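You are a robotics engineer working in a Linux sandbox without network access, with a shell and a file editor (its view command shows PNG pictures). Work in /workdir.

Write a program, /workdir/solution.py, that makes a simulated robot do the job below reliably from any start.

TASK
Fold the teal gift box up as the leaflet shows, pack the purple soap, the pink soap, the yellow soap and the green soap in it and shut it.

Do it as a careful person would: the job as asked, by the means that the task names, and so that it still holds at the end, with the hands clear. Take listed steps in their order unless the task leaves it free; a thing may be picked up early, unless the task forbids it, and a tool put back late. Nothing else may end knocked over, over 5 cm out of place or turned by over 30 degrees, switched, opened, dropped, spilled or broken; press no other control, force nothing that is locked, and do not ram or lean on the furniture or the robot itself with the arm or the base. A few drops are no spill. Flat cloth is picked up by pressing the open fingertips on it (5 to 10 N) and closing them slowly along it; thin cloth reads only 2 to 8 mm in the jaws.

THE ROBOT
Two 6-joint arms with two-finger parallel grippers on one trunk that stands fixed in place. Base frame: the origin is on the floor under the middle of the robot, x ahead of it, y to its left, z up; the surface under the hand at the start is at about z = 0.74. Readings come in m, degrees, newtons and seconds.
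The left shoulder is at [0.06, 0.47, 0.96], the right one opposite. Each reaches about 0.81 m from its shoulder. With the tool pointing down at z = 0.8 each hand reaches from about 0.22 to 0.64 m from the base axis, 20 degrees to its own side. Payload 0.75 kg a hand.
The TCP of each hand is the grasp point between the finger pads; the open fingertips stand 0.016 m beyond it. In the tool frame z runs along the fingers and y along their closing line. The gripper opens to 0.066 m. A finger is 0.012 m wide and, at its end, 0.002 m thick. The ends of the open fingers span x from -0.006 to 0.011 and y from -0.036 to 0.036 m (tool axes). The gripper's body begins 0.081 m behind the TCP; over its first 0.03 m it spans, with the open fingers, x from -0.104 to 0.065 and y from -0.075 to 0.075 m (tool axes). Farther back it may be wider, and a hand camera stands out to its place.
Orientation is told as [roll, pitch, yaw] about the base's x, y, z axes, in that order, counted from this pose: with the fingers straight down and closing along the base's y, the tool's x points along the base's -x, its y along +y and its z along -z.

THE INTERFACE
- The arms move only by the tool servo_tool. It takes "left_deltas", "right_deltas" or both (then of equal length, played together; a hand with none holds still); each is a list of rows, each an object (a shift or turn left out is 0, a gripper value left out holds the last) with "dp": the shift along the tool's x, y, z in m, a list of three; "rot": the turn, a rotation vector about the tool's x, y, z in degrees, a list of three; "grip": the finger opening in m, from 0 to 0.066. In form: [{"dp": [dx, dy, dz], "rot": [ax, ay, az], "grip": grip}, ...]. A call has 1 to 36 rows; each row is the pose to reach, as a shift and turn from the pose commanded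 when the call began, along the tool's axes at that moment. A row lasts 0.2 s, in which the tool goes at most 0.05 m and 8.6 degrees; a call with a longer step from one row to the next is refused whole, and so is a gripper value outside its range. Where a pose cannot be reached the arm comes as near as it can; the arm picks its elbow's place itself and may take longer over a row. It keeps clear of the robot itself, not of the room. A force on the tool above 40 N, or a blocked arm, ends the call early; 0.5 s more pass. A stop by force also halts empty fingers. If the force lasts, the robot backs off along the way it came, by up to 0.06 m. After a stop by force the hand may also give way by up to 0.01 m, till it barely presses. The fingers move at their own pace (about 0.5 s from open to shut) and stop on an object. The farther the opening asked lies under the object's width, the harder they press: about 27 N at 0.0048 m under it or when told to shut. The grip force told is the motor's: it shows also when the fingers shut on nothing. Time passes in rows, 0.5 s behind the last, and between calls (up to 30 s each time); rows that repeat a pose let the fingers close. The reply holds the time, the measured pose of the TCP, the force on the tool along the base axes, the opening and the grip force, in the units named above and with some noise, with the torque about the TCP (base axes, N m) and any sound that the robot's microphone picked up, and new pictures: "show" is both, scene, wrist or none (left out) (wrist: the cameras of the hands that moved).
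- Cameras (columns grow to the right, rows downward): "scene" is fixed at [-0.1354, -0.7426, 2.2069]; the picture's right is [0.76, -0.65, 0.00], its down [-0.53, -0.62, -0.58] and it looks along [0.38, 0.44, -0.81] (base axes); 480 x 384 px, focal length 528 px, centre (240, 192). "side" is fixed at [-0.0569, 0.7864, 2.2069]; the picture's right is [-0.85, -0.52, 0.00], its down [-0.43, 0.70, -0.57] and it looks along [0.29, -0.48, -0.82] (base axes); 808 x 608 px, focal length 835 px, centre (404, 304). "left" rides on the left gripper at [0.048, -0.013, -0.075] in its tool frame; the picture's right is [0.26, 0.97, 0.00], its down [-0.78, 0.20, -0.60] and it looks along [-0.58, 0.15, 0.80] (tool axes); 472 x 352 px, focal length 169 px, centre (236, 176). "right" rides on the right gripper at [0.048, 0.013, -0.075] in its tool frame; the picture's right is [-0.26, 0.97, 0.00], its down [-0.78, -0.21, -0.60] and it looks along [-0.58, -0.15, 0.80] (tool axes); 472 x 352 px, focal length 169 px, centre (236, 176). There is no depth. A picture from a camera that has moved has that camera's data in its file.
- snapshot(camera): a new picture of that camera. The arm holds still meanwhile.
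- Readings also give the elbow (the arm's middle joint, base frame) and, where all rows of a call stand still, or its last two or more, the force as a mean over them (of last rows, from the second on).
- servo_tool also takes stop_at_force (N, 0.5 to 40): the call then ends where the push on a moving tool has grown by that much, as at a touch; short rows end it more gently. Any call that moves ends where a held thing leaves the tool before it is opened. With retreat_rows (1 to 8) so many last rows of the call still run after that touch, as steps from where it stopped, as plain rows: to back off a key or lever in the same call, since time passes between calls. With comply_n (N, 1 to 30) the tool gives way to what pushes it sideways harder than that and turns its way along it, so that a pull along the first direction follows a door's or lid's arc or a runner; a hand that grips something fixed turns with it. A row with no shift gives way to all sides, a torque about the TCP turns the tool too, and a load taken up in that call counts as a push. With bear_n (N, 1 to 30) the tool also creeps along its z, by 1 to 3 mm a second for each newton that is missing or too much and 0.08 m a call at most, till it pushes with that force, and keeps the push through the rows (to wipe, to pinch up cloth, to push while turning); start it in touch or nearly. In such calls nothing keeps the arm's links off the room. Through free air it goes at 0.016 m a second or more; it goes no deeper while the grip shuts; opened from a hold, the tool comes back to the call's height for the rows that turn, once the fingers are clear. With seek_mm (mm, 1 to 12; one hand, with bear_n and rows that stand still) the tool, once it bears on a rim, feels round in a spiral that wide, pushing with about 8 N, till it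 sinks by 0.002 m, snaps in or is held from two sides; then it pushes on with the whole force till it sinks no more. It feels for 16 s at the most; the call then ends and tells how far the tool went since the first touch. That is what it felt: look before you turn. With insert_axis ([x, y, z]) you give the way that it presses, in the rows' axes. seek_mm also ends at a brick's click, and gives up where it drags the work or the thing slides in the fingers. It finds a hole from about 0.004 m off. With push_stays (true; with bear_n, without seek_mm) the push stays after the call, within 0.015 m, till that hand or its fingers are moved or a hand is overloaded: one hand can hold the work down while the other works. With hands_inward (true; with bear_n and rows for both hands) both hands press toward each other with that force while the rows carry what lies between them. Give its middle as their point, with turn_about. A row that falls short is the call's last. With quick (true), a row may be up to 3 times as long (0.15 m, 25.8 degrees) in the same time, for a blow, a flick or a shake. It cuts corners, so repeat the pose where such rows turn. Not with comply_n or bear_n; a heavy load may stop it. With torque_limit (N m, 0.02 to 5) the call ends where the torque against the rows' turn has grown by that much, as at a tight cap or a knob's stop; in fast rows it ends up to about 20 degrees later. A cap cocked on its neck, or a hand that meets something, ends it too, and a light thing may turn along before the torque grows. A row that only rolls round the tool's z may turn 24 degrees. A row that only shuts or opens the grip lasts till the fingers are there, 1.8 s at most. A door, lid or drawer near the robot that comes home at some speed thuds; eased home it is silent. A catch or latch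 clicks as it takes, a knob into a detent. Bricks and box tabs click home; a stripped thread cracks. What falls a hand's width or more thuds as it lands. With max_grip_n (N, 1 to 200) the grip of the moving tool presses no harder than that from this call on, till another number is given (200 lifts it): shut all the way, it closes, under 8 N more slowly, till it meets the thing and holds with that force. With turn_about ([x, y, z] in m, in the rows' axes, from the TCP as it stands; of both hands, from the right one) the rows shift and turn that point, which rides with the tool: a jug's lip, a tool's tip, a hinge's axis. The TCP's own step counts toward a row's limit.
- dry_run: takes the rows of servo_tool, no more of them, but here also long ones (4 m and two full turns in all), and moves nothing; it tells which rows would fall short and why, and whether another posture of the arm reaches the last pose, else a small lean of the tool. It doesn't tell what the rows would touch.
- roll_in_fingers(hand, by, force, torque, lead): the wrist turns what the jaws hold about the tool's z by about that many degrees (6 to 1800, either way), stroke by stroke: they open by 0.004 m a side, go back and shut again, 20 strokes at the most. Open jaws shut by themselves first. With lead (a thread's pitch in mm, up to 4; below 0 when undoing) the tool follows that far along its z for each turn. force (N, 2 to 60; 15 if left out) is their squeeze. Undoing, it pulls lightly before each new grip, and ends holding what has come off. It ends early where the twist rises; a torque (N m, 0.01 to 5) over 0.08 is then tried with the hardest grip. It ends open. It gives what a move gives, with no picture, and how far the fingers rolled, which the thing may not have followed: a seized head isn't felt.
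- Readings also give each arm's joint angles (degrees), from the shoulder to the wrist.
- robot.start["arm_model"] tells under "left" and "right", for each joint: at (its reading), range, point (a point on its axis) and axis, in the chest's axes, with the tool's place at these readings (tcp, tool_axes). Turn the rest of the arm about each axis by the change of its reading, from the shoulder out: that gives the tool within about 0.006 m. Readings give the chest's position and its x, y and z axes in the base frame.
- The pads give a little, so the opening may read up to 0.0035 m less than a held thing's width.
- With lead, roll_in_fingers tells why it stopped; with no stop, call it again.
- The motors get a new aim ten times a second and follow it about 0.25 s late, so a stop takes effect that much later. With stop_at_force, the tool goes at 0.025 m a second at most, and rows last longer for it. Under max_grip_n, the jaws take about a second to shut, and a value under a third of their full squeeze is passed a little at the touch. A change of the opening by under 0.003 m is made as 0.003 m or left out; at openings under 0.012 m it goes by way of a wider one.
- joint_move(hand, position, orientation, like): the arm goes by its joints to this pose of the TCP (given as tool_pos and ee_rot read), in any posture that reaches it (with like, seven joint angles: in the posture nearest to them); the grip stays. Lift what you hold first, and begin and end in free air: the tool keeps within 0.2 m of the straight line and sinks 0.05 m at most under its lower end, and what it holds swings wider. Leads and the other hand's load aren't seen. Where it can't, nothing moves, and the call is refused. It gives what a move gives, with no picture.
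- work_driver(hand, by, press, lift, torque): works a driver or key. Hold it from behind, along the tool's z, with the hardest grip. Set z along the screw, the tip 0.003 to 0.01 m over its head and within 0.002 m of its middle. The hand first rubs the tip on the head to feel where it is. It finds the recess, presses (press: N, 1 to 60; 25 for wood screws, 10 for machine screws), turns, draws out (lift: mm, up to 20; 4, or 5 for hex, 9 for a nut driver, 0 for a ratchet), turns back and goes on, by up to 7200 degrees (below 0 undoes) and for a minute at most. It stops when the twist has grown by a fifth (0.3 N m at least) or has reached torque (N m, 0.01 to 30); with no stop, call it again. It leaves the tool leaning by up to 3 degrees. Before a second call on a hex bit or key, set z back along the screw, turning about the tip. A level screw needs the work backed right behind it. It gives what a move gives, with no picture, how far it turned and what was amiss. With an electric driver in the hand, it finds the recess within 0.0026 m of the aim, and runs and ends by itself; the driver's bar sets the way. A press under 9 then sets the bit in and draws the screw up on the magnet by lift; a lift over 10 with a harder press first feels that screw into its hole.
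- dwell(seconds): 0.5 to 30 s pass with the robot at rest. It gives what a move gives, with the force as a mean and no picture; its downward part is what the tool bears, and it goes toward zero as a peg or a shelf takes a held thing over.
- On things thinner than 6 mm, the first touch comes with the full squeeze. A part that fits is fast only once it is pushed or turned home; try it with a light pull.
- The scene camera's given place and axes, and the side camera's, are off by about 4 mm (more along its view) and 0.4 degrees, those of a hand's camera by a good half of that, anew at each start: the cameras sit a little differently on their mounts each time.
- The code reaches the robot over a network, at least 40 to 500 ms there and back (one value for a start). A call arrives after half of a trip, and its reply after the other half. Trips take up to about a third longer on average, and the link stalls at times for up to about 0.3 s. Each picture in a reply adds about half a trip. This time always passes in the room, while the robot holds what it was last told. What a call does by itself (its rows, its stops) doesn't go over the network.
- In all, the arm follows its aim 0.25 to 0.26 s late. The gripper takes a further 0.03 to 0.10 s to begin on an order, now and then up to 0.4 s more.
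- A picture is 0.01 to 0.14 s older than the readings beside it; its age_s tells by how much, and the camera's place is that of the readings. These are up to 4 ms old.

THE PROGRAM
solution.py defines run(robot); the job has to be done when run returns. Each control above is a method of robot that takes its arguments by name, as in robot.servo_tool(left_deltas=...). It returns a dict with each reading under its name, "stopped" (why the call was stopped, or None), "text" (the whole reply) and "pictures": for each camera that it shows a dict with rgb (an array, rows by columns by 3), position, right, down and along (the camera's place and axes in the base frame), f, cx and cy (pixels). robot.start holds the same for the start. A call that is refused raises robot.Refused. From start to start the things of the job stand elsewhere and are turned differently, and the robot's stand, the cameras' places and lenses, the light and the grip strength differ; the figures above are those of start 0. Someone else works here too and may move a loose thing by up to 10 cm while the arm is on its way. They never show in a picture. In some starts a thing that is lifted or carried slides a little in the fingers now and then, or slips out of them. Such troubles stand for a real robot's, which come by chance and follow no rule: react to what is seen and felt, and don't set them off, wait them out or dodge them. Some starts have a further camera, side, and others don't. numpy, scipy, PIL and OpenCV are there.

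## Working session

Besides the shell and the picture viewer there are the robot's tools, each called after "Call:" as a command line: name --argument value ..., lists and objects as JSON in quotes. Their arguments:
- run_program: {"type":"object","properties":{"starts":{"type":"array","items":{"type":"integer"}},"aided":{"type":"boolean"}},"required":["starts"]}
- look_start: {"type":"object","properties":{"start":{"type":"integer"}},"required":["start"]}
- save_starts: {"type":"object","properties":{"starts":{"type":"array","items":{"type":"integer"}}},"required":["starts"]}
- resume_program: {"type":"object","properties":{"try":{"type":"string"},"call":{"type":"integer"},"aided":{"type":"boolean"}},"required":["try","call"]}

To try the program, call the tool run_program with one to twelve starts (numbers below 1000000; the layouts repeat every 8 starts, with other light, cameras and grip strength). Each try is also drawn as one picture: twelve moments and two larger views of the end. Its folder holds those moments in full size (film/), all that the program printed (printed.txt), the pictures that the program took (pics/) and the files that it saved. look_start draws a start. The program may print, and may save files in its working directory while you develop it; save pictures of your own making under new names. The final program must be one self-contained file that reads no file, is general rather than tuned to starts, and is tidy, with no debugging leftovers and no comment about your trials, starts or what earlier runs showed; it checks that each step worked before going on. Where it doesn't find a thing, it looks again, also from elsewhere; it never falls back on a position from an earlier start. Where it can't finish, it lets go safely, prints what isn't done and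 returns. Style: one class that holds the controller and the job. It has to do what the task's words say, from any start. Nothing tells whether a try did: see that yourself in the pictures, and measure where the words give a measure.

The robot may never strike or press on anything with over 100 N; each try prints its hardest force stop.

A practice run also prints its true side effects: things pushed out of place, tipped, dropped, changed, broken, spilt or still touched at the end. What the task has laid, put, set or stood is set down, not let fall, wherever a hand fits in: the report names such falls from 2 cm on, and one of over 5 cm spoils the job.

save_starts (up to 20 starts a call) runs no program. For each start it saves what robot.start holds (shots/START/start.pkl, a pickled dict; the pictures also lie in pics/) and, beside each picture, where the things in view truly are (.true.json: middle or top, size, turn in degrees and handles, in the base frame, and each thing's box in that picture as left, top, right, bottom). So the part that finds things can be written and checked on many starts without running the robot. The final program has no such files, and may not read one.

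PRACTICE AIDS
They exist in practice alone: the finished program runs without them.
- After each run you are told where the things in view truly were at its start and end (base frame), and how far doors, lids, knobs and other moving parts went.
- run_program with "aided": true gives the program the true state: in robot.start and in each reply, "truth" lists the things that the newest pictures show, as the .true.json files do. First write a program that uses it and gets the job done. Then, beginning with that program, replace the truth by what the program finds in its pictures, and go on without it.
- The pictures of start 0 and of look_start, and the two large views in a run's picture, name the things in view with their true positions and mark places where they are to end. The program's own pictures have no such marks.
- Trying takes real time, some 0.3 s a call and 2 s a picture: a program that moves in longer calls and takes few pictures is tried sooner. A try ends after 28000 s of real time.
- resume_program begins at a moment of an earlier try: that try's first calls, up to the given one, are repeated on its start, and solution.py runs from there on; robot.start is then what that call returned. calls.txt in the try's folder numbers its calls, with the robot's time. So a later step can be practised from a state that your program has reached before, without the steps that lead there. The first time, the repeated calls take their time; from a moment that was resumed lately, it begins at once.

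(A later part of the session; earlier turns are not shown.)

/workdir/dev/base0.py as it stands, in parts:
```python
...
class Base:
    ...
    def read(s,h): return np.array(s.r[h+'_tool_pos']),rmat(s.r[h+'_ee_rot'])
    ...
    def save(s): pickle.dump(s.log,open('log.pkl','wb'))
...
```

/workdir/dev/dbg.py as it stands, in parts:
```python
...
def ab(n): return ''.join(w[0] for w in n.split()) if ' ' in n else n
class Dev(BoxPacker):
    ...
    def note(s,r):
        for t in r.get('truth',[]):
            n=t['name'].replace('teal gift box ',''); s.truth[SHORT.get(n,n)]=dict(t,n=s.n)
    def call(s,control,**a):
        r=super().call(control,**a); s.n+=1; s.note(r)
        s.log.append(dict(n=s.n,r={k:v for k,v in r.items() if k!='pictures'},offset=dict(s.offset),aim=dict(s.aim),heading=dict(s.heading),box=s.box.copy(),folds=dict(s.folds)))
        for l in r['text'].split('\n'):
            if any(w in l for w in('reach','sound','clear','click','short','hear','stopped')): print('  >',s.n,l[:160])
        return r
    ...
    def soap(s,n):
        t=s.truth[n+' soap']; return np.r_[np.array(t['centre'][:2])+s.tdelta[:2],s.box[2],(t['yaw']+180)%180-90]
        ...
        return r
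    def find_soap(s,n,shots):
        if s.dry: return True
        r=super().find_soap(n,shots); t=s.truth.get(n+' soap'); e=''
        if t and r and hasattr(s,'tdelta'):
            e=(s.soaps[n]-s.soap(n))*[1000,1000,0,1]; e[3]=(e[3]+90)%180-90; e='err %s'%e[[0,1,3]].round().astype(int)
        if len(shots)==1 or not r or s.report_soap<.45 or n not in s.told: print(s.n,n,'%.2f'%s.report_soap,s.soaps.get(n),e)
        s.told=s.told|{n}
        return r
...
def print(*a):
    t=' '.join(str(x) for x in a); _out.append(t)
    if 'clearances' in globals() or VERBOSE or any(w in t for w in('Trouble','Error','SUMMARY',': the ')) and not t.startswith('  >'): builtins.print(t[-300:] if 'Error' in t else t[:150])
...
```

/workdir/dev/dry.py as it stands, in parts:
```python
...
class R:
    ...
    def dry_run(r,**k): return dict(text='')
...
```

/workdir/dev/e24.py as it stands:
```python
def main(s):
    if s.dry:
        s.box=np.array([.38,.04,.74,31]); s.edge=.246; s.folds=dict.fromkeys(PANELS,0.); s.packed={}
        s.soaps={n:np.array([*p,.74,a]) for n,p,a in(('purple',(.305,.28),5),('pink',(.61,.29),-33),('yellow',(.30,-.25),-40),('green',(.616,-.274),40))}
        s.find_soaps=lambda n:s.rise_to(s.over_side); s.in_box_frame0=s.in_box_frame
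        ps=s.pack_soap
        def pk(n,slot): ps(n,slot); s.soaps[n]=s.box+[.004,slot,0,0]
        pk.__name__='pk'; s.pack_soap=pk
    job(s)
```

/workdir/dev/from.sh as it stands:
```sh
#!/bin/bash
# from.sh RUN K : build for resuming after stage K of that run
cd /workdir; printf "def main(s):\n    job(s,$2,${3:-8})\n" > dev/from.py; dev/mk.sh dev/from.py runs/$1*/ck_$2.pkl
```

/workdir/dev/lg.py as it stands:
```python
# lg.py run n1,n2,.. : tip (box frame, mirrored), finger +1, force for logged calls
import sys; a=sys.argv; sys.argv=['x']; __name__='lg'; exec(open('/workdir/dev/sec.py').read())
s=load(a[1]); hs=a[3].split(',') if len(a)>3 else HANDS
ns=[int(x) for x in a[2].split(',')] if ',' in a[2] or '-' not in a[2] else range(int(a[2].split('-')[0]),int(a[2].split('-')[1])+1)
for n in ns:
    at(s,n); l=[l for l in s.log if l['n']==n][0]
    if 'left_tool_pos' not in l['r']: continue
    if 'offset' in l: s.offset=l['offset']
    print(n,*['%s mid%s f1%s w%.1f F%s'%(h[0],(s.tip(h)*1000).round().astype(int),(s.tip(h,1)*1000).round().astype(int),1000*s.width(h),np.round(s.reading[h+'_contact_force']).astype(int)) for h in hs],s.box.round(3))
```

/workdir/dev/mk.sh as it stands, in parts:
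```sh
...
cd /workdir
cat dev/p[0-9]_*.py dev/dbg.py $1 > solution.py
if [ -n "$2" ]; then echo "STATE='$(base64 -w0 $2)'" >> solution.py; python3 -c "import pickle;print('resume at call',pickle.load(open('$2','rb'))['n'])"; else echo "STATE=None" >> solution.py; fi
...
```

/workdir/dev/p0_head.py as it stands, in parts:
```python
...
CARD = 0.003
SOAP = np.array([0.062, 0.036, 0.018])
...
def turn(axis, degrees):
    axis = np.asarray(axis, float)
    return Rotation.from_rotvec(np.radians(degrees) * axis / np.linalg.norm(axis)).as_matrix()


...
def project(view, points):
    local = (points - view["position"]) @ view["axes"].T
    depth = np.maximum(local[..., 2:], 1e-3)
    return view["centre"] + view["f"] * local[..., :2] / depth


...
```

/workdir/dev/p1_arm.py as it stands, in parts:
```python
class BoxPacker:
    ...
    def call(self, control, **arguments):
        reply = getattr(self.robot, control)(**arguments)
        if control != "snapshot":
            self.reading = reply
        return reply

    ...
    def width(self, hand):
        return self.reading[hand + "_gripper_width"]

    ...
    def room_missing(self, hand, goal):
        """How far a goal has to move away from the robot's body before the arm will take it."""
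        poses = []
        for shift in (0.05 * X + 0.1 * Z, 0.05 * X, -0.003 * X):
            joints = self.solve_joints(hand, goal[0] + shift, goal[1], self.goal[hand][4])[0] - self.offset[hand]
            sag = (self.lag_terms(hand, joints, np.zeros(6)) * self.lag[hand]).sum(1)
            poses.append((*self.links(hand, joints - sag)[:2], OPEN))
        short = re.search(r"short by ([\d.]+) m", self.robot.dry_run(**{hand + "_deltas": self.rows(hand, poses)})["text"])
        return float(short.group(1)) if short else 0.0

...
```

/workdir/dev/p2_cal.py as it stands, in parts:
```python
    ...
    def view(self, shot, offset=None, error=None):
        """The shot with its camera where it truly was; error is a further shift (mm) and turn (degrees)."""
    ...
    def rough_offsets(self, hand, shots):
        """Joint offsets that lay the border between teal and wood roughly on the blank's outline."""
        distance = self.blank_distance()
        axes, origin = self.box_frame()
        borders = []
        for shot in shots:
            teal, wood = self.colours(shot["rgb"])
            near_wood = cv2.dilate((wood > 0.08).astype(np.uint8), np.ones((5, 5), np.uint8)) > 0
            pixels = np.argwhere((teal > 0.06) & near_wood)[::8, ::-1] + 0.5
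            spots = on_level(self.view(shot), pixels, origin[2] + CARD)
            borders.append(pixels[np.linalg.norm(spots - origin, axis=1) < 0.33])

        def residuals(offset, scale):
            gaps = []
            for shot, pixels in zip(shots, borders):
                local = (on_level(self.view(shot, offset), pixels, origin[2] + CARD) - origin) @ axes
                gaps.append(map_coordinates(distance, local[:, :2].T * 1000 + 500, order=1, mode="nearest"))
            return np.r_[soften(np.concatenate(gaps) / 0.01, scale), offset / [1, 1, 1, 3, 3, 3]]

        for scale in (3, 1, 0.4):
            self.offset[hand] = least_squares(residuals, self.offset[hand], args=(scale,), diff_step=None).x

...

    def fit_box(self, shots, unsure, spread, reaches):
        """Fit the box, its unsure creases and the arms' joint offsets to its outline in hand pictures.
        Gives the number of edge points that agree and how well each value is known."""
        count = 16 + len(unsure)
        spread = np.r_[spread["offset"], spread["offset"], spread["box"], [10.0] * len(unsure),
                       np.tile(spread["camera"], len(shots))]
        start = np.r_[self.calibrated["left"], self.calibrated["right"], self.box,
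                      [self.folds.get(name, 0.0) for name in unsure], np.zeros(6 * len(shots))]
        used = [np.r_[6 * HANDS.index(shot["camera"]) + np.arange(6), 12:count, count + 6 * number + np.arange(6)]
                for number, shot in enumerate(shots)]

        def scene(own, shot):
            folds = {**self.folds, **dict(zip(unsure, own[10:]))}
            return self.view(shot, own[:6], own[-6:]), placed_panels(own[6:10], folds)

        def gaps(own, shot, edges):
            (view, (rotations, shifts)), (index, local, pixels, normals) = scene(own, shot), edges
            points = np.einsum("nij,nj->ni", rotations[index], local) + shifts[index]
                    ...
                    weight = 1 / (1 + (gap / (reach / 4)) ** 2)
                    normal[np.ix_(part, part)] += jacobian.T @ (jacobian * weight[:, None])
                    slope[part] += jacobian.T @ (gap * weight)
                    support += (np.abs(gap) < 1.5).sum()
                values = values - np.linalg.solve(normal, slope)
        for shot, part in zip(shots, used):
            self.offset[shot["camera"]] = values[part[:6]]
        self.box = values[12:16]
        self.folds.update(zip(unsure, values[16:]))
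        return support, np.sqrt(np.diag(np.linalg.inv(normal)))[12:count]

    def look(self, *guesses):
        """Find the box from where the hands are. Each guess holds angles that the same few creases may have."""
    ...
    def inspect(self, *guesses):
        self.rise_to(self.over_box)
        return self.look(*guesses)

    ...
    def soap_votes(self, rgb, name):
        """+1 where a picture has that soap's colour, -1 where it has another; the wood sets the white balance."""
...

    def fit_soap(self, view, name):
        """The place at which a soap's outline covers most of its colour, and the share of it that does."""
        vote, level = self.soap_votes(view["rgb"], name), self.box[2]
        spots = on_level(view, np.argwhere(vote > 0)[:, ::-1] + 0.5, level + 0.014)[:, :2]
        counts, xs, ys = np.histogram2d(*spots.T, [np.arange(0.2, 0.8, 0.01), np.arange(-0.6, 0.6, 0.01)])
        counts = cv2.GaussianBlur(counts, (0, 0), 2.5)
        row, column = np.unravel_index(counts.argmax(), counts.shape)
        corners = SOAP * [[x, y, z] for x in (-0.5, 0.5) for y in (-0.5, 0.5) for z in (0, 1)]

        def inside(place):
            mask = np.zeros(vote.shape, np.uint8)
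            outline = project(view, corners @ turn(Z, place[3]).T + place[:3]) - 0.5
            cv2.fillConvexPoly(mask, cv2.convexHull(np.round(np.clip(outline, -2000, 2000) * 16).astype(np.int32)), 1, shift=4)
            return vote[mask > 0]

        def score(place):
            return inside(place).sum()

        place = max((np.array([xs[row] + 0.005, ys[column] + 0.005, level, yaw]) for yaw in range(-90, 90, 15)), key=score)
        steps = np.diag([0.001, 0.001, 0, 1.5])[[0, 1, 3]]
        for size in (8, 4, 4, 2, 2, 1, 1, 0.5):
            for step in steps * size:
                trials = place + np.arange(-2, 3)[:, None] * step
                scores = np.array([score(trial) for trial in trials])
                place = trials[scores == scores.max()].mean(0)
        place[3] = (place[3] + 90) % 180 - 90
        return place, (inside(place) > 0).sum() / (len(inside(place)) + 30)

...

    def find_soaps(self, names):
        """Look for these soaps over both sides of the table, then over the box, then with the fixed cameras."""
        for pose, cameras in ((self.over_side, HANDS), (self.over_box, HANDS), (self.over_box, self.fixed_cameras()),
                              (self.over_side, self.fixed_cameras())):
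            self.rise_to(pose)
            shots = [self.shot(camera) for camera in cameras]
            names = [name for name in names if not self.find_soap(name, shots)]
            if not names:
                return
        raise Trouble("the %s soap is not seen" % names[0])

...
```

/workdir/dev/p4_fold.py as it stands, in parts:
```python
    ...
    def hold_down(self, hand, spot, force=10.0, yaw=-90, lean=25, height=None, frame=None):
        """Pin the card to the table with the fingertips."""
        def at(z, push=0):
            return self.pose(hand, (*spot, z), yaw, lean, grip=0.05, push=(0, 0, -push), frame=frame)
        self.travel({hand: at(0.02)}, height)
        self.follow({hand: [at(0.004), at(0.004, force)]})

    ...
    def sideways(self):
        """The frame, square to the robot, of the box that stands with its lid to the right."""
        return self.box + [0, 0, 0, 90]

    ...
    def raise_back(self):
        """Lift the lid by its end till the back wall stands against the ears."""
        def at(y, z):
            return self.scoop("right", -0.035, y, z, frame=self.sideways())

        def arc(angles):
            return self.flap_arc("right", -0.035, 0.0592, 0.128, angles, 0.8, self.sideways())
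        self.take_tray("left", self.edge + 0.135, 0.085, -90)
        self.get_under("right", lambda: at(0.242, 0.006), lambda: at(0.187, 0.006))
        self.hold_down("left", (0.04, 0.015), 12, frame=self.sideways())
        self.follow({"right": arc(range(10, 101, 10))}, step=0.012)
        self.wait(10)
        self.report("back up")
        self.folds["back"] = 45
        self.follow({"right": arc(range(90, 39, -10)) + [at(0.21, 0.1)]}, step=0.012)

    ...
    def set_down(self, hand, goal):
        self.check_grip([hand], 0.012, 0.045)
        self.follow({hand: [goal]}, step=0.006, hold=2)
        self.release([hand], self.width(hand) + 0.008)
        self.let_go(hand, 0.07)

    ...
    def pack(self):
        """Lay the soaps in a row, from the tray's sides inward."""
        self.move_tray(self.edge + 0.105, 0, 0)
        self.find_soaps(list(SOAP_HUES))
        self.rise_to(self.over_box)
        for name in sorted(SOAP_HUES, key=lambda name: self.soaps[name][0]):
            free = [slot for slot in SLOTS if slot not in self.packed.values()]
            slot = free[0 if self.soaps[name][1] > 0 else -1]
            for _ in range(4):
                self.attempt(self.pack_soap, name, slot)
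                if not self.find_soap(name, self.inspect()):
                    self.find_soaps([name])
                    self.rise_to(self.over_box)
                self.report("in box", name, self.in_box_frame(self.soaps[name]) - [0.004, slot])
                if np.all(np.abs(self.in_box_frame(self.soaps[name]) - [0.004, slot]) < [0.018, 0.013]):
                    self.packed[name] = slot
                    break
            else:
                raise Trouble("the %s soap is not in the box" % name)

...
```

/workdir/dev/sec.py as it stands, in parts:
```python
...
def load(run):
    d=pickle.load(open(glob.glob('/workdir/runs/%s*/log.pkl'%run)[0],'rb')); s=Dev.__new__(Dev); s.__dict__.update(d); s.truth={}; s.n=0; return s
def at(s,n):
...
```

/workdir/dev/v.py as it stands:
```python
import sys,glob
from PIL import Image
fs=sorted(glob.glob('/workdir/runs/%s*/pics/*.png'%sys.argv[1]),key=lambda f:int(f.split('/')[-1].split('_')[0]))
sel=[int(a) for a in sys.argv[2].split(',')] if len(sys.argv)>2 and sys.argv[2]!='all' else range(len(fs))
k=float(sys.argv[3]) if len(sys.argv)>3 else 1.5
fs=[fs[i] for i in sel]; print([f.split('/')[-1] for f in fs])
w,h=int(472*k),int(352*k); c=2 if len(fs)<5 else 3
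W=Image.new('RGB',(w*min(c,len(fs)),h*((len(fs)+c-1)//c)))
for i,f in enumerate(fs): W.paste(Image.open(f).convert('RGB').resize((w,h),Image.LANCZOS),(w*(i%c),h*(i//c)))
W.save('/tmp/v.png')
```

```bash
cd /workdir && cut -c1-190 runs/060_start4/out.txt; python3 dev/lg.py 060 279-292; python3 dev/v.py 060 -1,-2,-3,-4
```

```text
  > 273 left hand out of reach, approached as far as the arm can: row 3 (row 3: joint 2 at its end (1 is at the shoulder); short by 0.006 m and 4.0 degrees)
  > 273 stopped in row 4 (left hand): the force on the tool passed its limit at 40 N (the readings are from after the stop); the commanded pose is now the measured one
raise_back: the arm was stopped: stopped in row 4 (left hand): the force on the tool passed its limit at 40 N (the readings are from after the stop); the commanded pose is now the measured o
279 ins:fold a0.96 n577 mv [10 17 -4] err [1.9 0.4 0.5] back=2~0(0.1)
282 app:take_tray a0.99 n533 mv [-1  1  0] err [0.7 1.2 0.2] 
288 app:get_under a0.99 n141 mv [ 3 -9  3] err [ 1.4 -6.4  3.2] 
290 tipped | inner=91 tuck=54 | ([0.384, 0.09, 0.751], -89.0, 10) | err L [1 0 4] R [-2  2 -1] Ft 0.1 0.8
297 back up | back=90 lbe=90 lid=5 tuck=18 | ([0.387, 0.09, 0.741], -89.0, 0) | err L [1 0 6] R [ 4 -3 -3] Ft -0.3 -0.8
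301 ins:fold a0.97 n400 mv [ 2  8 -3] err [ 0.4  1.9 -0.1] back=44~0(46.9)
== ck 7 call 301 t 774.9
304 app:take_tray a0.98 n378 mv [-1  4  0] err [-0.3  5.7  0.2] 
311 ins:move_tray a0.97 n476 mv [-2 -3  0] err [-4.2  0.4 -0.1] 
317 purple 0.60 [0.4355 0.315  0.7386 6.    ] err [ 4 -2 -1]
322 pac:attempt a0.97 n268 mv [ 0 -1  0] err [-3.9 -0.7 -0.4] 
327 packed | back=45 lbe=85 lid=0 top=87 | ([0.354, 0.007, 0.741], 0.0, 0) | err L [ 1 -2  1] R [-3  0 -4] Ft 0.2 0.7
330 ins:pack a0.98 n490 mv [-1  5 -1] err [-3.5  0.  -0.2] 
330 in box purple [0.0011 0.0126]
332 yellow 0.65 [ 0.4935 -0.246   0.7387  0.375 ] err [-4  2  0]
337 pac:attempt a0.97 n258 mv [2 1 0] err [-1.8  1.2  0.2] 
342 packed |  | ([0.353, 0.004, 0.741], 1.0, 0) | err L [-4  1 -5] R [-2  0  0] Ft 0.3 0.8
345 ins:pack a0.91 n481 mv [-3 -4  0] err [-3.5 -0.  -0. ] 
345 in box yellow [ 0.0042 -0.0151]
347 yellow 0.62 [ 0.355  -0.075   0.7387 -2.25  ] err [-1 -1 -3]
354 packed |  | ([0.352, -0.001, 0.741], 1.0, 0) | err L [-3  1 -4] R [ 0  0 -1] Ft 0.0 0.7
357 ins:pack a0.90 n480 mv [-1 -5  0] err [-3.1  0.4 -0.3] 
357 in box yellow [ 0.0002 -0.0148]
359 yellow 0.62 [ 0.3515 -0.078   0.7387  0.75  ] err [ 0  1 -1]
366 packed |  | ([0.351, -0.006, 0.741], 1.0, 0) | err L [-3  2 -4] R [ 1 -1 -1] Ft 0.0 0.6
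369 ins:pack a0.91 n474 mv [ 0 -4  0] err [-2.8  0.3 -0.5] 
369 in box yellow [-0.0026 -0.0159]
371 yellow 0.58 [ 0.349  -0.083   0.7387  1.5   ] err [-2  1  0]
378 packed |  | ([0.351, -0.009, 0.741], 2.0, 0) | err L [-2  2 -4] R [ 0  0 -2] Ft 0.3 0.8
381 ins:pack a0.91 n464 mv [-1 -3  0] err [-3.4 -0.1 -0.3] 
381 in box yellow [ 0.0004 -0.0134]
Trouble the yellow soap is not in the box
SUMMARY done 7 calls 381 back=44 front=89 inner=92 lbe=85 lfe=90 ls=89 lw=100 lid=0 rbe=85 rfe=90 rs=89 rw=100 top=87 tuck=35
280 l mid[-57  45  76] f1[-37  45  76] w39.9 F[-16  10   2] r mid[267  -3 173] f1[264 -36 173] w66.0 F[ 4  3 -6] [  0.398   0.102   0.739 -94.83 ]
283 l mid[-57  45  17] f1[-37  45  17] w39.9 F[ 1 -1  4] r mid[266  -2 173] f1[263 -35 173] w66.0 F[ 3  3 -4] [  0.398   0.102   0.739 -94.83 ]
284 l mid[-59  44  17] f1[-54  44  17] w8.3 F[3 0 7] r mid[264  -4 174] f1[261 -36 174] w66.0 F[ 2  2 -4] [  0.398   0.1     0.739 -95.137]
285 l mid[-58  45  17] f1[-54  45  17] w8.3 F[ 16 -10  -2] r mid[249   8 174] f1[249 -25 174] w66.0 F[ 4  2 -4] [  0.386   0.086   0.739 -89.947]
286 l mid[-58  44  17] f1[-54  44  17] w8.3 F[11 -6 -3] r mid[215  38  92] f1[238  38  68] w66.0 F[1 1 5] [  0.382   0.083   0.739 -90.149]
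289 l mid[-53  43  16] f1[-49  44  16] w8.3 F[ 8 -6 -2] r mid[225  24  28] f1[248  22   5] w66.0 F[-6 -4  6] [  0.382   0.083   0.739 -90.149]
290 l mid[-54  45  16] f1[-50  45  17] w8.3 F[15 -8 -2] r mid[225  24  28] f1[249  23   5] w66.0 F[-6 -4  5] [  0.382   0.083   0.739 -89.844]
291 l mid[-54  45  17] f1[-50  45  17] w8.3 F[13 -8 -4] r mid[170  26  29] f1[194  25   6] w66.0 F[-7 -6  5] [  0.382   0.083   0.739 -89.953]
292 l mid[-53  44  16] f1[-49  44  16] w8.3 F[-12  10   8] r mid[171  28  29] f1[194  26   5] w66.0 F[-6 -6  4] [  0.383   0.084   0.739 -89.761]
['435_right.png', '434_left.png', '424_right.png', '422_right.png']
```

View /tmp/v.png

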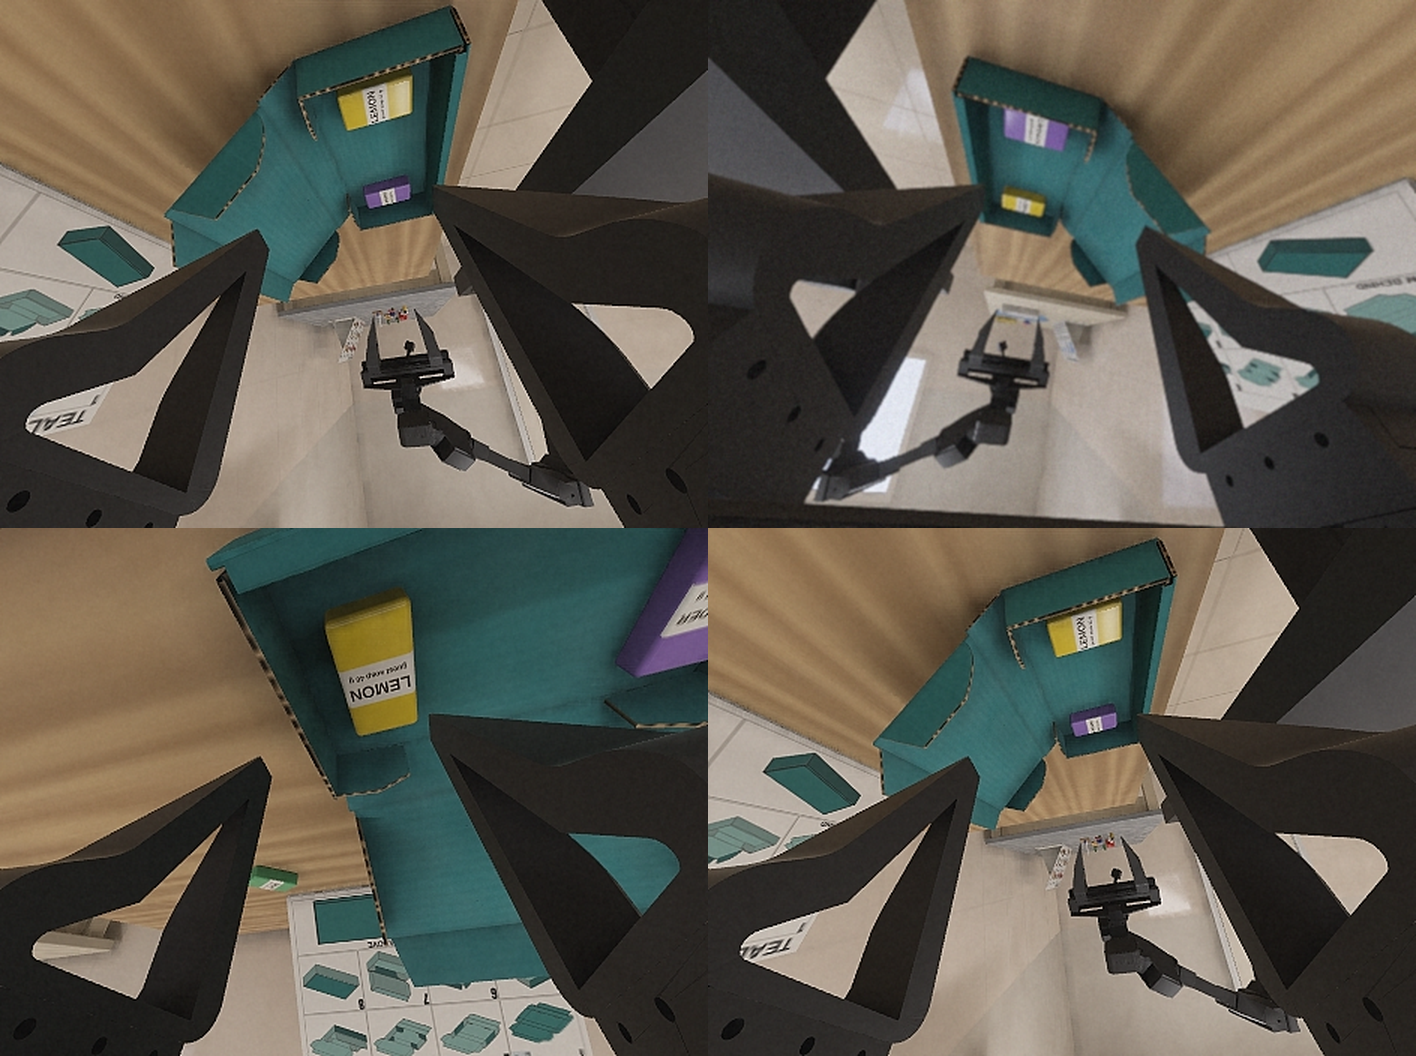

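```bash
cd /workdir && grep -c . runs/059_start4/calls.txt; grep -n dry_run runs/059_start4/calls.txt | cut -c1-80; sed -n 276,280p runs/059_start4/calls.txt | cut -c1-100; cat > dev/tv.py <<'E'
# tv.py run a-b name1,name2 : true crease angles and box pose per call
import sys; a=sys.argv; sys.argv=['x']; __name__='lg'; exec(open('/workdir/dev/sec.py').read())
s=load(a[1]); lo,hi=map(int,a[2].split('-')); names=a[3].split(',') if len(a)>3 else []; last=None
for l in s.log:
    s.truth=getattr(s,'truth',{}); s.n=l['n']; s.note(l['r'])
    if lo<=l['n']<=hi and 'left_tool_pos' in l['r']:
        b=s.truth['teal gift box']; t=' '.join('%s=%.0f'%(n,x['now']) if 'now' in x else '%s=%s/%.0f/%.0f'%(n,(np.array(x['centre'])*1000).round().astype(int),x['yaw']+90,x['tilt']) for n,x in s.truth.items() if ab(n) in names or n.split()[0] in names and 'soap' in n)+' box %s %s %s'%(b['centre'],b['yaw']+90,b['tilt'])
        if t!=last: print(l['n'],t)
        last=t
E
python3 dev/tv.py 060 273-301 tuck,lid,back; python3 dev/tv.py 060 317-345 purple,yellow,ls,rs;  python3 dev/lg.py 060 323-328 left; python3 dev/lg.py 060 338-343 right
```

```text
366
39:39 95.7 s dry_run
40:40 96.1 s dry_run
53:53 126.7 s dry_run
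54:54 127.1 s dry_run
135:135 347.5 s dry_run
136:136 347.8 s dry_run
276 718.6 s servo_tool
277 718.9 s snapshot
278 719.4 s snapshot
279 725.2 s servo_tool
280 725.5 s snapshot
273 lid=0 tuck=96 back=-0 box [0.392, 0.095, 0.742] 269.0 0
274 lid=0 tuck=80 back=-0 box [0.397, 0.098, 0.741] 267.0 0
275 lid=1 tuck=58 back=0 box [0.4, 0.107, 0.742] 266.0 0
276 lid=1 tuck=55 back=0 box [0.4, 0.108, 0.741] 266.0 0
284 lid=1 tuck=55 back=-0 box [0.4, 0.106, 0.742] 266.0 0
285 lid=1 tuck=55 back=-0 box [0.388, 0.092, 0.742] -89.0 0
286 lid=0 tuck=55 back=-0 box [0.385, 0.089, 0.742] -89.0 0
290 lid=-0 tuck=54 back=-0 box [0.384, 0.09, 0.751] -89.0 10
291 lid=-0 tuck=54 back=-1 box [0.384, 0.09, 0.752] -89.0 10
292 lid=3 tuck=54 back=4 box [0.385, 0.09, 0.742] -89.0 0
293 lid=2 tuck=54 back=2 box [0.385, 0.09, 0.743] -89.0 2
294 lid=2 tuck=54 back=2 box [0.385, 0.091, 0.743] -89.0 2
295 lid=3 tuck=54 back=4 box [0.386, 0.089, 0.741] -89.0 0
296 lid=6 tuck=21 back=88 box [0.387, 0.09, 0.741] -89.0 0
297 lid=5 tuck=18 back=90 box [0.387, 0.09, 0.741] -89.0 0
298 lid=1 tuck=35 back=47 box [0.387, 0.089, 0.741] -89.0 0
299 lid=1 tuck=35 back=47 box [0.388, 0.089, 0.741] -89.0 0
318 purple soap=[434 323 749]/7/0 yellow soap=[ 500 -242  749]/0/0 left side=90 right side=90 box [0.356, 0.003, 0.742] 1.0 0
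319 purple soap=[435 321 749]/7/0 yellow soap=[ 500 -242  749]/0/0 left side=90 right side=90 box [0.356, 0.003, 0.742] 1.0 0
320 purple soap=[357 211 776]/2/1 yellow soap=[ 500 -242  749]/0/0 left side=90 right side=90 box [0.356, 0.003, 0.742] 1.0 0
323 purple soap=[358 161 801]/2/1 yellow soap=[ 500 -242  749]/0/0 left side=90 right side=90 box [0.356, 0.003, 0.742] 1.0 0
324 purple soap=[359  75 801]/2/1 yellow soap=[ 500 -242  749]/0/0 left side=90 right side=90 box [0.356, 0.003, 0.742] 1.0 0
325 purple soap=[358  77 752]/2/1 yellow soap=[ 500 -242  749]/0/0 left side=90 right side=90 box [0.356, 0.003, 0.741] 1.0 0
326 purple soap=[358  79 752]/1/0 yellow soap=[ 500 -242  749]/0/0 left side=89 right side=90 box [0.354, 0.007, 0.741] 0.0 0
334 purple soap=[358  79 752]/1/0 yellow soap=[ 500 -238  749]/0/0 left side=89 right side=90 box [0.354, 0.007, 0.741] 0.0 0
335 purple soap=[358  79 752]/1/0 yellow soap=[ 359 -203  776]/0/1 left side=89 right side=90 box [0.354, 0.007, 0.741] 0.0 0
338 purple soap=[358  79 752]/1/0 yellow soap=[ 359 -154  797]/1/1 left side=89 right side=90 box [0.354, 0.007, 0.741] 0.0 0
339 purple soap=[358  79 752]/1/0 yellow soap=[358 -67 799]/0/1 left side=89 right side=90 box [0.354, 0.007, 0.741] 0.0 0
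340 purple soap=[358  79 752]/1/0 yellow soap=[358 -66 752]/1/1 left side=89 right side=90 box [0.354, 0.007, 0.741] 0.0 0
341 purple soap=[358  77 752]/1/0 yellow soap=[358 -67 752]/1/0 left side=89 right side=89 box [0.353, 0.005, 0.741] 1.0 0
342 purple soap=[357  76 752]/1/0 yellow soap=[358 -68 752]/1/0 left side=89 right side=89 box [0.353, 0.004, 0.741] 1.0 0
323 l mid[  3 158  59] f1[  3 176  59] w35.3 F[ 1  0 -9] [ 0.354 -0.004  0.739  0.555]
324 l mid[ 1 71 59] f1[ 1 89 59] w35.3 F[-7 10  2] [ 0.354 -0.004  0.739  0.745]
325 l mid[ 1 73 11] f1[ 1 91 11] w35.3 F[-5  8  9] [ 0.354 -0.004  0.739  0.745]
326 l mid[ 1 69  8] f1[ 1 91  8] w43.2 F[-3  4  4] [ 0.352  0.     0.739 -0.259]
327 l mid[ 2 67 71] f1[ 2 88 71] w43.2 F[ 0 -1 -8] [ 0.352  0.     0.739 -0.259]
328 l mid[ 25 164 168] f1[ 58 165 168] w65.7 F[ 0 -1  3] [ 0.352  0.     0.739 -0.248]
338 r mid[  3 159  56] f1[  3 177  56] w35.3 F[  1   0 -10] [ 0.352  0.     0.739 -0.235]
339 r mid[ 2 72 58] f1[ 2 89 58] w35.3 F[ -7 -11   3] [ 0.352  0.     0.739 -0.26 ]
340 r mid[ 2 70 11] f1[ 3 88 11] w35.3 F[0 0 8] [ 0.352  0.     0.739 -0.26 ]
341 r mid[ 3 69  9] f1[ 3 90  9] w43.2 F[0 2 6] [ 0.351 -0.002  0.739 -0.067]
342 r mid[ 2 69 69] f1[ 2 90 69] w43.2 F[ 0  1 -8] [ 0.351 -0.003  0.739 -0.26 ]
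343 r mid[ 27 161 169] f1[ 59 160 169] w63.7 F[-1  1  4] [ 0.351 -0.003  0.739 -0.248]
```

```bash
cd /workdir && cat > dev/q.py <<'E'
import sys; a=sys.argv; sys.argv=['x']; __name__='lg'; exec(open('/workdir/dev/sec.py').read())
s=load('060'); ims=[]
for sh in s.shots:
    if sh['n'] in(344,345):
        at(s,sh['n']); s.offset=[l for l in s.log if l['n']==346][0]['offset']; v=s.view(sh); im=cv2.resize(sh['rgb'],None,fx=3,fy=3,interpolation=cv2.INTER_CUBIC)
        for n in('purple','yellow'):
            for dz in(0,.003):
                z=s.box[2]; s.box[2]+=dz; p,share=s.fit_soap(v,n); s.box[2]=z
                print(sh['camera'],n,dz,p,round(share,2),((p-s.soap(n))*1000)[:2].round())
            for pl,c in((p,(255,0,0)),(s.soap(n)+[0,0,.003,0],(255,255,255))):
                corners = SOAP * [[x, y, z] for x in (-0.5, 0.5) for y in (-0.5, 0.5) for z in (0, 1)]
                o=project(v,corners@turn(Z,pl[3]).T+pl[:3])*3
                cv2.polylines(im,[cv2.convexHull(o.astype(np.int32))],True,c)
        ims.append(im[:520,400:1100])
Image.fromarray(np.hstack(ims)).save('/tmp/v.png')
E
python3 dev/q.py
```

```text
left purple 0 [0.355  0.0565 0.7391 6.    ] 0.42 [  0. -13.]
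left purple 0.003 [0.355  0.061  0.7421 3.75  ] 0.41 [ 0. -9.]
left yellow 0 [ 0.353  -0.0915  0.7391  0.    ] 0.56 [ -3. -17.]
left yellow 0.003 [ 0.3533 -0.086   0.7421  0.    ] 0.55 [ -2. -12.]
right purple 0 [ 0.354   0.0835  0.7391 -0.75  ] 0.61 [-1. 14.]
right purple 0.003 [ 0.354   0.079   0.7421 -0.75  ] 0.6 [-1.  9.]
right yellow 0 [ 0.3525 -0.059   0.7391  0.    ] 0.34 [-3. 15.]
right yellow 0.003 [ 0.353  -0.0652  0.7421  0.    ] 0.32 [-3.  9.]
```

View /tmp/v.png

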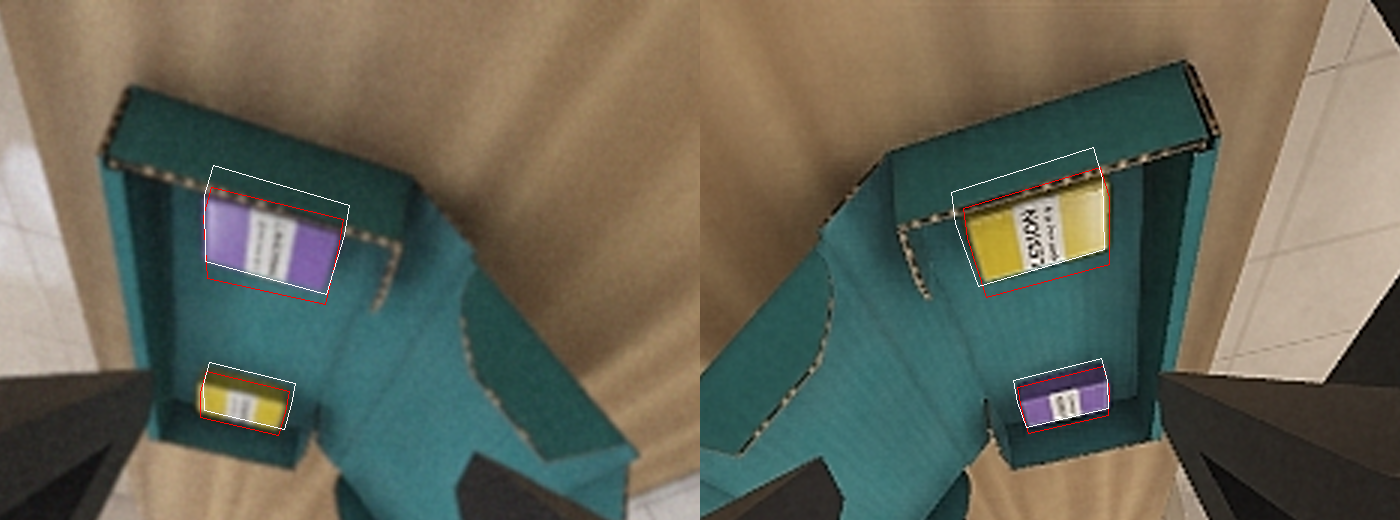

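```bash
cd /workdir && python3 - <<'E'
p='dev/p2_cal.py'; t=open(p).read()
old=t[t.index("    def fit_box("):t.index("        used = [np.r_[6")]
new='''    def fit_box(self, shots, unsure, spread, reaches):
        """Fit the box, its creases and the arms' joint offsets to its outline in hand pictures,
        and keep the angles of the unsure creases."""
        loose = {name: 10.0 if name in unsure else 4.0 for name, angle in self.folds.items() if angle or name in unsure}
        count = 16 + len(loose)
        spread = np.r_[spread["offset"], spread["offset"], spread["box"], list(loose.values()),
                       np.tile(spread["camera"], len(shots))]
        start = np.r_[self.calibrated["left"], self.calibrated["right"], self.box,
                      [self.folds[name] for name in loose], np.zeros(6 * len(shots))]
'''
t=t.replace(old,new).replace("dict(zip(unsure, own[10:]))","dict(zip(loose, own[10:]))")
t=t.replace("""        self.folds.update(zip(unsure, values[16:]))
        return support, np.sqrt(np.diag(np.linalg.inv(normal)))[12:count]""","""        self.folds.update((name, angle) for name, angle in zip(loose, values[16:]) if name in unsure)
        sd = np.sqrt(np.diag(np.linalg.inv(normal)))[12:count]
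        return support, np.r_[sd[:4], [sd[4 + list(loose).index(name)] for name in unsure]], dict(zip(loose, values[16:]))""")
open(p,'w').write(t)
E
cat > dev/relook.py <<'E'
# relook.py run [lo hi]: redo the logged looks offline and print the errors
import sys,time; a=sys.argv; sys.argv=['x']; __name__='lg'; exec(open('/workdir/dev/sec.py').read())
s=load(a[1]); lo,hi=(int(a[2]),int(a[3])) if len(a)>3 else (0,9999); S=s.shots; E=[]
logs={l['n']:l for l in s.log}
for A,B in zip(S,S[1:]):
    if A['camera']=='left' and B['camera']=='right' and B['n']==A['n']+1 and lo<=B['n']<=hi and B['n']+1 in logs:
        at(s,B['n']); true=s.box.copy(); tf=dict(s.folds); nx=logs[B['n']+1]
        s.box=A['box'].copy(); s.folds=dict(A['folds']); s.offset=dict(A['offset'])
        g={n:v for n,v in nx['folds'].items() if v!=s.folds[n]}
        q=iter((A,B)); s.shot=lambda h:next(q); s.rebase=lambda h:None
        t=time.time()
        try: BoxPacker.look(s,g)
        except Trouble as e: print(B['n'],e); continue
        def er(b): e=(b-true)*[1000,1000,1000,1]; e[3]=(e[3]+180)%360-180; return e[[0,1,3]].round(1)
        if np.abs(er(nx['box'])).max()<30: E.append([er(A['box']),er(nx['box']),er(s.box)])
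        print(B['n'],'before',er(A['box']),'old',er(nx['box']),'new',er(s.box),'n',s.report_fit[1][0],'sd',(s.report_fit[1][1][[0,1,3]]*[1000,1000,1]).round(1),'%.1fs'%(time.time()-t),' '.join('%s%+.0f'%(ab(n),v-tf[n]) for n,v in s.report_fit[1][2].items() if abs(v-tf[n])>5))
print(np.sqrt((np.array(E)**2).mean(0)))
E
python3 dev/relook.py 059 0 300
```

```text
31 before [ 0.7 -0.4 -0.1] old [-0.6 -0.5 -0. ] new [-0.6 -0.5 -0. ] n 219 sd [1.1 1.1 0.3] 0.4s 
38 before [-3.4  1.6  0.3] old [-3.1  1.5  0.3] new [-3.1  1.5  0.3] n 388 sd [1.1 1.  0.2] 0.3s 
41 before [-3.2  1.5  0.2] old [-1.6  2.   0.2] new [-1.6  2.   0.2] n 358 sd [1.  0.9 0.2] 0.2s 
50 before [-2.5 -0.   0.2] old [-2.4  2.9 -0.1] new [-2.5  2.9 -0.1] n 389 sd [1.2 1.1 0.2] 0.3s lfe+8
53 before [-2.5  2.9 -0.1] old [-2.8  2.5 -0.1] new [-2.7  2.2 -0. ] n 363 sd [1.  0.9 0.2] 0.2s lfe+5
62 before [-3.7  4.5 -0.1] old [-1.9  1.8  0.1] new [-1.9  1.8  0.1] n 392 sd [1.2 1.1 0.2] 0.4s lfe+6 rfe-8
65 before [-1.9  1.8  0.1] old [-1.4  3.3 -0.3] new [-1.6  3.3 -0.3] n 344 sd [1.3 1.  0.2] 0.3s lfe+7
78 before [-3.1  0.3 -0. ] old [-3.3  1.8  0.2] new [-3.3  1.5  0.2] n 423 sd [1.3 1.1 0.2] 0.3s ls-9 lfe+8
81 before [-3.4  1.7  0.2] old [-2.6  1.1  0.5] new [-2.7  0.7  0.6] n 383 sd [1.5 1.  0.3] 0.3s ls-6 lfe+8
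94 before [-4.8  4.5  0.2] old [-4.   0.7  0.2] new [-4.   0.7  0.2] n 439 sd [1.2 1.  0.2] 0.3s ls-8 lfe+8 rs-7
97 before [-4.   0.7  0.2] old [-2.3  1.6  0.1] new [-1.1  2.1  0. ] n 186 sd [1.6 1.2 0.4] 0.3s lfe+7
104 before [-0.4  1.4  0.2] old [-1.1  0.5  0.2] new [-1.   0.5  0.3] n 454 sd [1.3 1.  0.2] 0.3s ls-5 lfe+8
107 before [-1.1  0.5  0.2] old [-1.3  4.1 -1.1] new [-1.   3.2 -0.5] n 83 sd [1.9 1.4 0.4] 0.4s 
117 before [-2.   1.3 -0.2] old [-1.2  0.9  0.2] new [-1.   0.9  0.3] n 488 sd [1.2 1.  0.2] 0.4s 
120 before [-1.3  0.9  0.3] old [1.7 4.3 1.1] new [-0.8  4.8 -0.6] n 93 sd [2.2 1.5 0.5] 0.4s rs-6
130 before [1.6 6.3 0.3] old [-0.8  1.1  0.2] new [-0.3  1.2  0.2] n 488 sd [1.2 1.  0.2] 0.3s 
133 before [-0.9  1.1  0.2] old [ 0.5 -0.2  0.2] new [0.4 0.3 0.1] n 420 sd [1.  0.9 0.2] 0.3s 
145 before [-1.4 -1.9  0.2] old [-2.5  0.9  0.3] new [-2.7  1.2  0.2] n 498 sd [1.2 1.  0.2] 0.3s ls-9
148 before [-2.5  0.9  0.3] old [-0.7  4.4 -0.4] new [0.3 1.7 0. ] n 273 sd [1.1 1.  0.3] 0.4s 
155 before [ 3.2  1.9 -0.5] old [-3.5  0.2  0.2] new [-2.1  0.1  0.2] n 501 sd [1.3 1.  0.2] 0.3s lfe+5
158 before [-3.4  0.1  0.2] old [-2.7  2.  -0.1] new [-0.9  0.7  0.3] n 328 sd [1.2 1.1 0.3] 0.4s ls-9
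165 before [-5.5 -4.   0.7] old [-7.  11.  -0.4] new [-6.9  9.9 -0.4] n 70 sd [4.3 2.6 0.6] 0.4s ls-8 rs-14
179 before [-10.   11.2   0.1] old [-0.4 -2.4  1. ] new [-1.6 -0.2  0.4] n 201 sd [0.9 1.2 0.3] 0.4s top-12 inner+12 ls-14 lfe-5 lbe+6 rs-18 rfe-5
188 before [-0.4 -2.8  0.9] old [-6.2  1.2  0.3] new [-4.5  1.3  0.1] n 362 sd [0.9 1.3 0.3] 0.4s inner+5 ls-23 lfe-6 rs-8 rfe-8
194 before [-6.3  1.5  0.4] old [-0.8  0.2  0. ] new [-3.1  0.6 -0.1] n 677 sd [1.1 1.  0.2] 0.4s top+20 inner-9 lfe-7 rfe-9
197 before [-0.8  0.2  0. ] old [-0.2  2.   0.4] new [-0.6  0.6  0.3] n 530 sd [1.  1.3 0.3] 0.3s inner+9 lfe-8
203 before [-1.5  2.6  0.3] old [-0.5  2.  -0.5] new [-0.5  1.9 -0.5] n 175 sd [1.  1.7 0.3] 0.3s rfe-8
220 before [-0.7 -1.2 -1.2] old [-3.5  1.2  0. ] new [-1.9  0.8  0.3] n 607 sd [1.2 1.1 0.3] 0.3s top+6 inner+7 lfe-12 rfe-13
223 before [-3.5  1.2  0. ] old [-1.4 -1.3  0.2] new [-1.5 -0.8  0.4] n 484 sd [1.1 1.1 0.3] 0.3s inner+6 rfe-13
229 before [ 1.6 -2.2 -0. ] old [ 1.1 -2.8  0.6] new [ 1.2 -2.5  0.6] n 216 sd [1.  1.  0.2] 0.3s rfe-8
246 before [-0.1 -0.2  1.4] old [-3.3  0.5  0. ] new [-3.   0.3  0. ] n 618 sd [1.4 1.1 0.3] 0.4s top+7 inner+6 lfe-10 lw+5 rfe-11 rw+5
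249 before [-3.3  0.5  0. ] old [ 0.5 -1.6 -0.2] new [-0.7 -2.   0.3] n 505 sd [1.1 1.  0.3] 0.3s rfe-11 rw+6
255 before [-1.1  1.2  0.3] old [-0.1 -1.8  0.9] new [-1.3 -0.6  1.1] n 290 sd [2.5 0.9 0.4] 0.4s top-10 rfe-10 rw+5
272 before [-5.7 -3.7  1.4] old [ 2.  -0.3 -0. ] new [ 2.3 -0.5  0.1] n 547 sd [1.8 1.  0.3] 0.4s top-10 tuck-6 rfe-10
275 before [ 2.1 -0.1 -0. ] old [ 1.5 -0.6  0.2] new [0.1 0.2 0.3] n 489 sd [1.7 1.2 0.3] 0.3s top-11 rfe-8
281 before [0.8 1.3 0.1] old [ 1.8  3.3 -0. ] new [2.5 0.  0. ] n 239 sd [2.4 1.  0.4] 0.4s front-5 top-9 lfe-5 rfe-11 rw+5
294 before [-0.1  3.3  0. ] old [ 2.7 -2.   0.4] new [ 3.8 -1.   0.1] n 521 sd [1.8 1.2 0.3] 0.4s top-9 tuck+26 lfe-5 rfe-10
297 before [ 2.7 -2.   0.4] old [ 4.3 -3.4  0.2] new [ 2.1 -2.1  0.2] n 475 sd [1.7 1.4 0.3] 0.4s top-8 tuck+30 rfe-8
[[3.2362 2.8668 0.4665]
 [2.5926 2.7375 0.4174]
 [2.3711 2.3168 0.3414]]
```

```bash
cd /workdir && python3 - <<'E'
import pickle
for k,d in((2,4),(3,4),(4,6),(5,6),(6,6)):
    f='runs/059_start4/ck_%d.pkl'%k; c=pickle.load(open(f,'rb')); c['n']+=d; pickle.dump(c,open(f,'wb'))
p='dev/p1_arm.py'; t=open(p).read()
t=t.replace('''if control != "snapshot":''','''if control not in ("snapshot", "dry_run"):''').replace('''self.robot.dry_run(**{hand''','''self.call("dry_run", **{hand''')
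open(p,'w').write(t)
p='dev/dbg.py'; t=open(p).read()
t=t.replace("r.get('truth',[])","r.get('truth') or []")
open(p,'w').write(t)
p='dev/p2_cal.py'; t=open(p).read()
old=t[t.index("    def fit_soap("):t.index("    def find_soaps(")]
new='''    def fit_soap(self, view, name, level):
        """The place at which a soap's outline covers most of its colour, and the share of it that does."""
        vote = self.soap_votes(view["rgb"], name)
'''+old[old.index("        spots = on_level"):old.index("    def find_soap(")]+'''    def find_soap(self, name, shots, lift=0.0):
        """Note where the soap is seen in these shots, that high over the table; tells whether it is seen at all."""
        fits = [self.fit_soap(self.view(shot), name, self.box[2] + lift) for shot in shots]
        best, share = max(fits, key=lambda fit: fit[1])
        self.report_soap = share
        if share > 0.25:
            alike = [place[:2] for place, share in fits if lift and share > 0.2 and np.linalg.norm((place - best)[:2]) < 0.035]
            self.soaps[name] = np.r_[np.mean(alike or [best[:2]], 0), self.box[2], best[3]]
        return share > 0.25

'''
t=t.replace(old,new)
open(p,'w').write(t)
p='dev/p4_fold.py'; t=open(p).read()
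t=t.replace('''self.hold_down("left", (0.04, 0.015), 12, frame=self.sideways())''','''self.hold_down("left", (0.04, 0.012), 12, yaw=90, frame=self.sideways())''')
t=t.replace("self.find_soap(name, self.inspect()):","self.find_soap(name, self.inspect(), CARD):").replace("self.width(hand) + 0.008)","self.width(hand) + 0.007)")
open(p,'w').write(t)
p='dev/dbg.py'; t=open(p).read()
t=t.replace("def find_soap(s,n,shots):","def find_soap(s,n,shots,*a):").replace("super().find_soap(n,shots)","super().find_soap(n,shots,*a)").replace("if len(shots)==1 or not r","if a or len(shots)==1 or not r")
open(p,'w').write(t)
E
dev/mk.sh dev/e24.py runs/004_start5/ck_cal.pkl && python3 dev/dry.py | tail -22; dev/from.sh 059 6
```

```text
resume at call 8
  !! call 91 hold_down raise_front {'right body/right side': 4}
  !! call 92 raise_front attempt {'left stand': -7}
  !! call 96 rise_to inspect {'right finger/base': 9}
  !! call 109 travel roll_front {'left stand': 9}
  !! call 110 roll_front lock_front {'left j6': 20}
  !! call 128 travel approach {'hands': 9}
  !! call 135 rise_to inspect {'left finger/top': 8, 'right finger/top': 9}
  !! call 143 get_under fold_flap {'right j6': 15}
  !! call 156 rise_to inspect {'right finger/lid': 9}
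  !! call 163 get_under fold_flap {'left j6': 15}
  !! call 176 rise_to inspect {'left finger/lid': 10}
  !! call 196 rise_to inspect {'left finger/lid': 8}
  !! call 213 rise_to inspect {'left finger/top': 8}
  !! call 218 take_tray move_tray {'left body/left wing': 1}
  !! call 236 take_soap pack_soap {'left j6': 19}
  !! call 277 steer shut_lid {'right body/tuck': 2}
  !! call 278 steer shut_lid {'right body/lid': 1}
  !! call 279 steer shut_lid {'right body/left wing': 2}
  !! call 280 steer shut_lid {'right body/tuck': 3}
  !! call 285 steer shut_lid {'right body/lid': 2, 'right body/tuck': 1}
  !! call 287 steer shut_lid {'hands': 10}
dry: calls 292 time 934
resume at call 278
```

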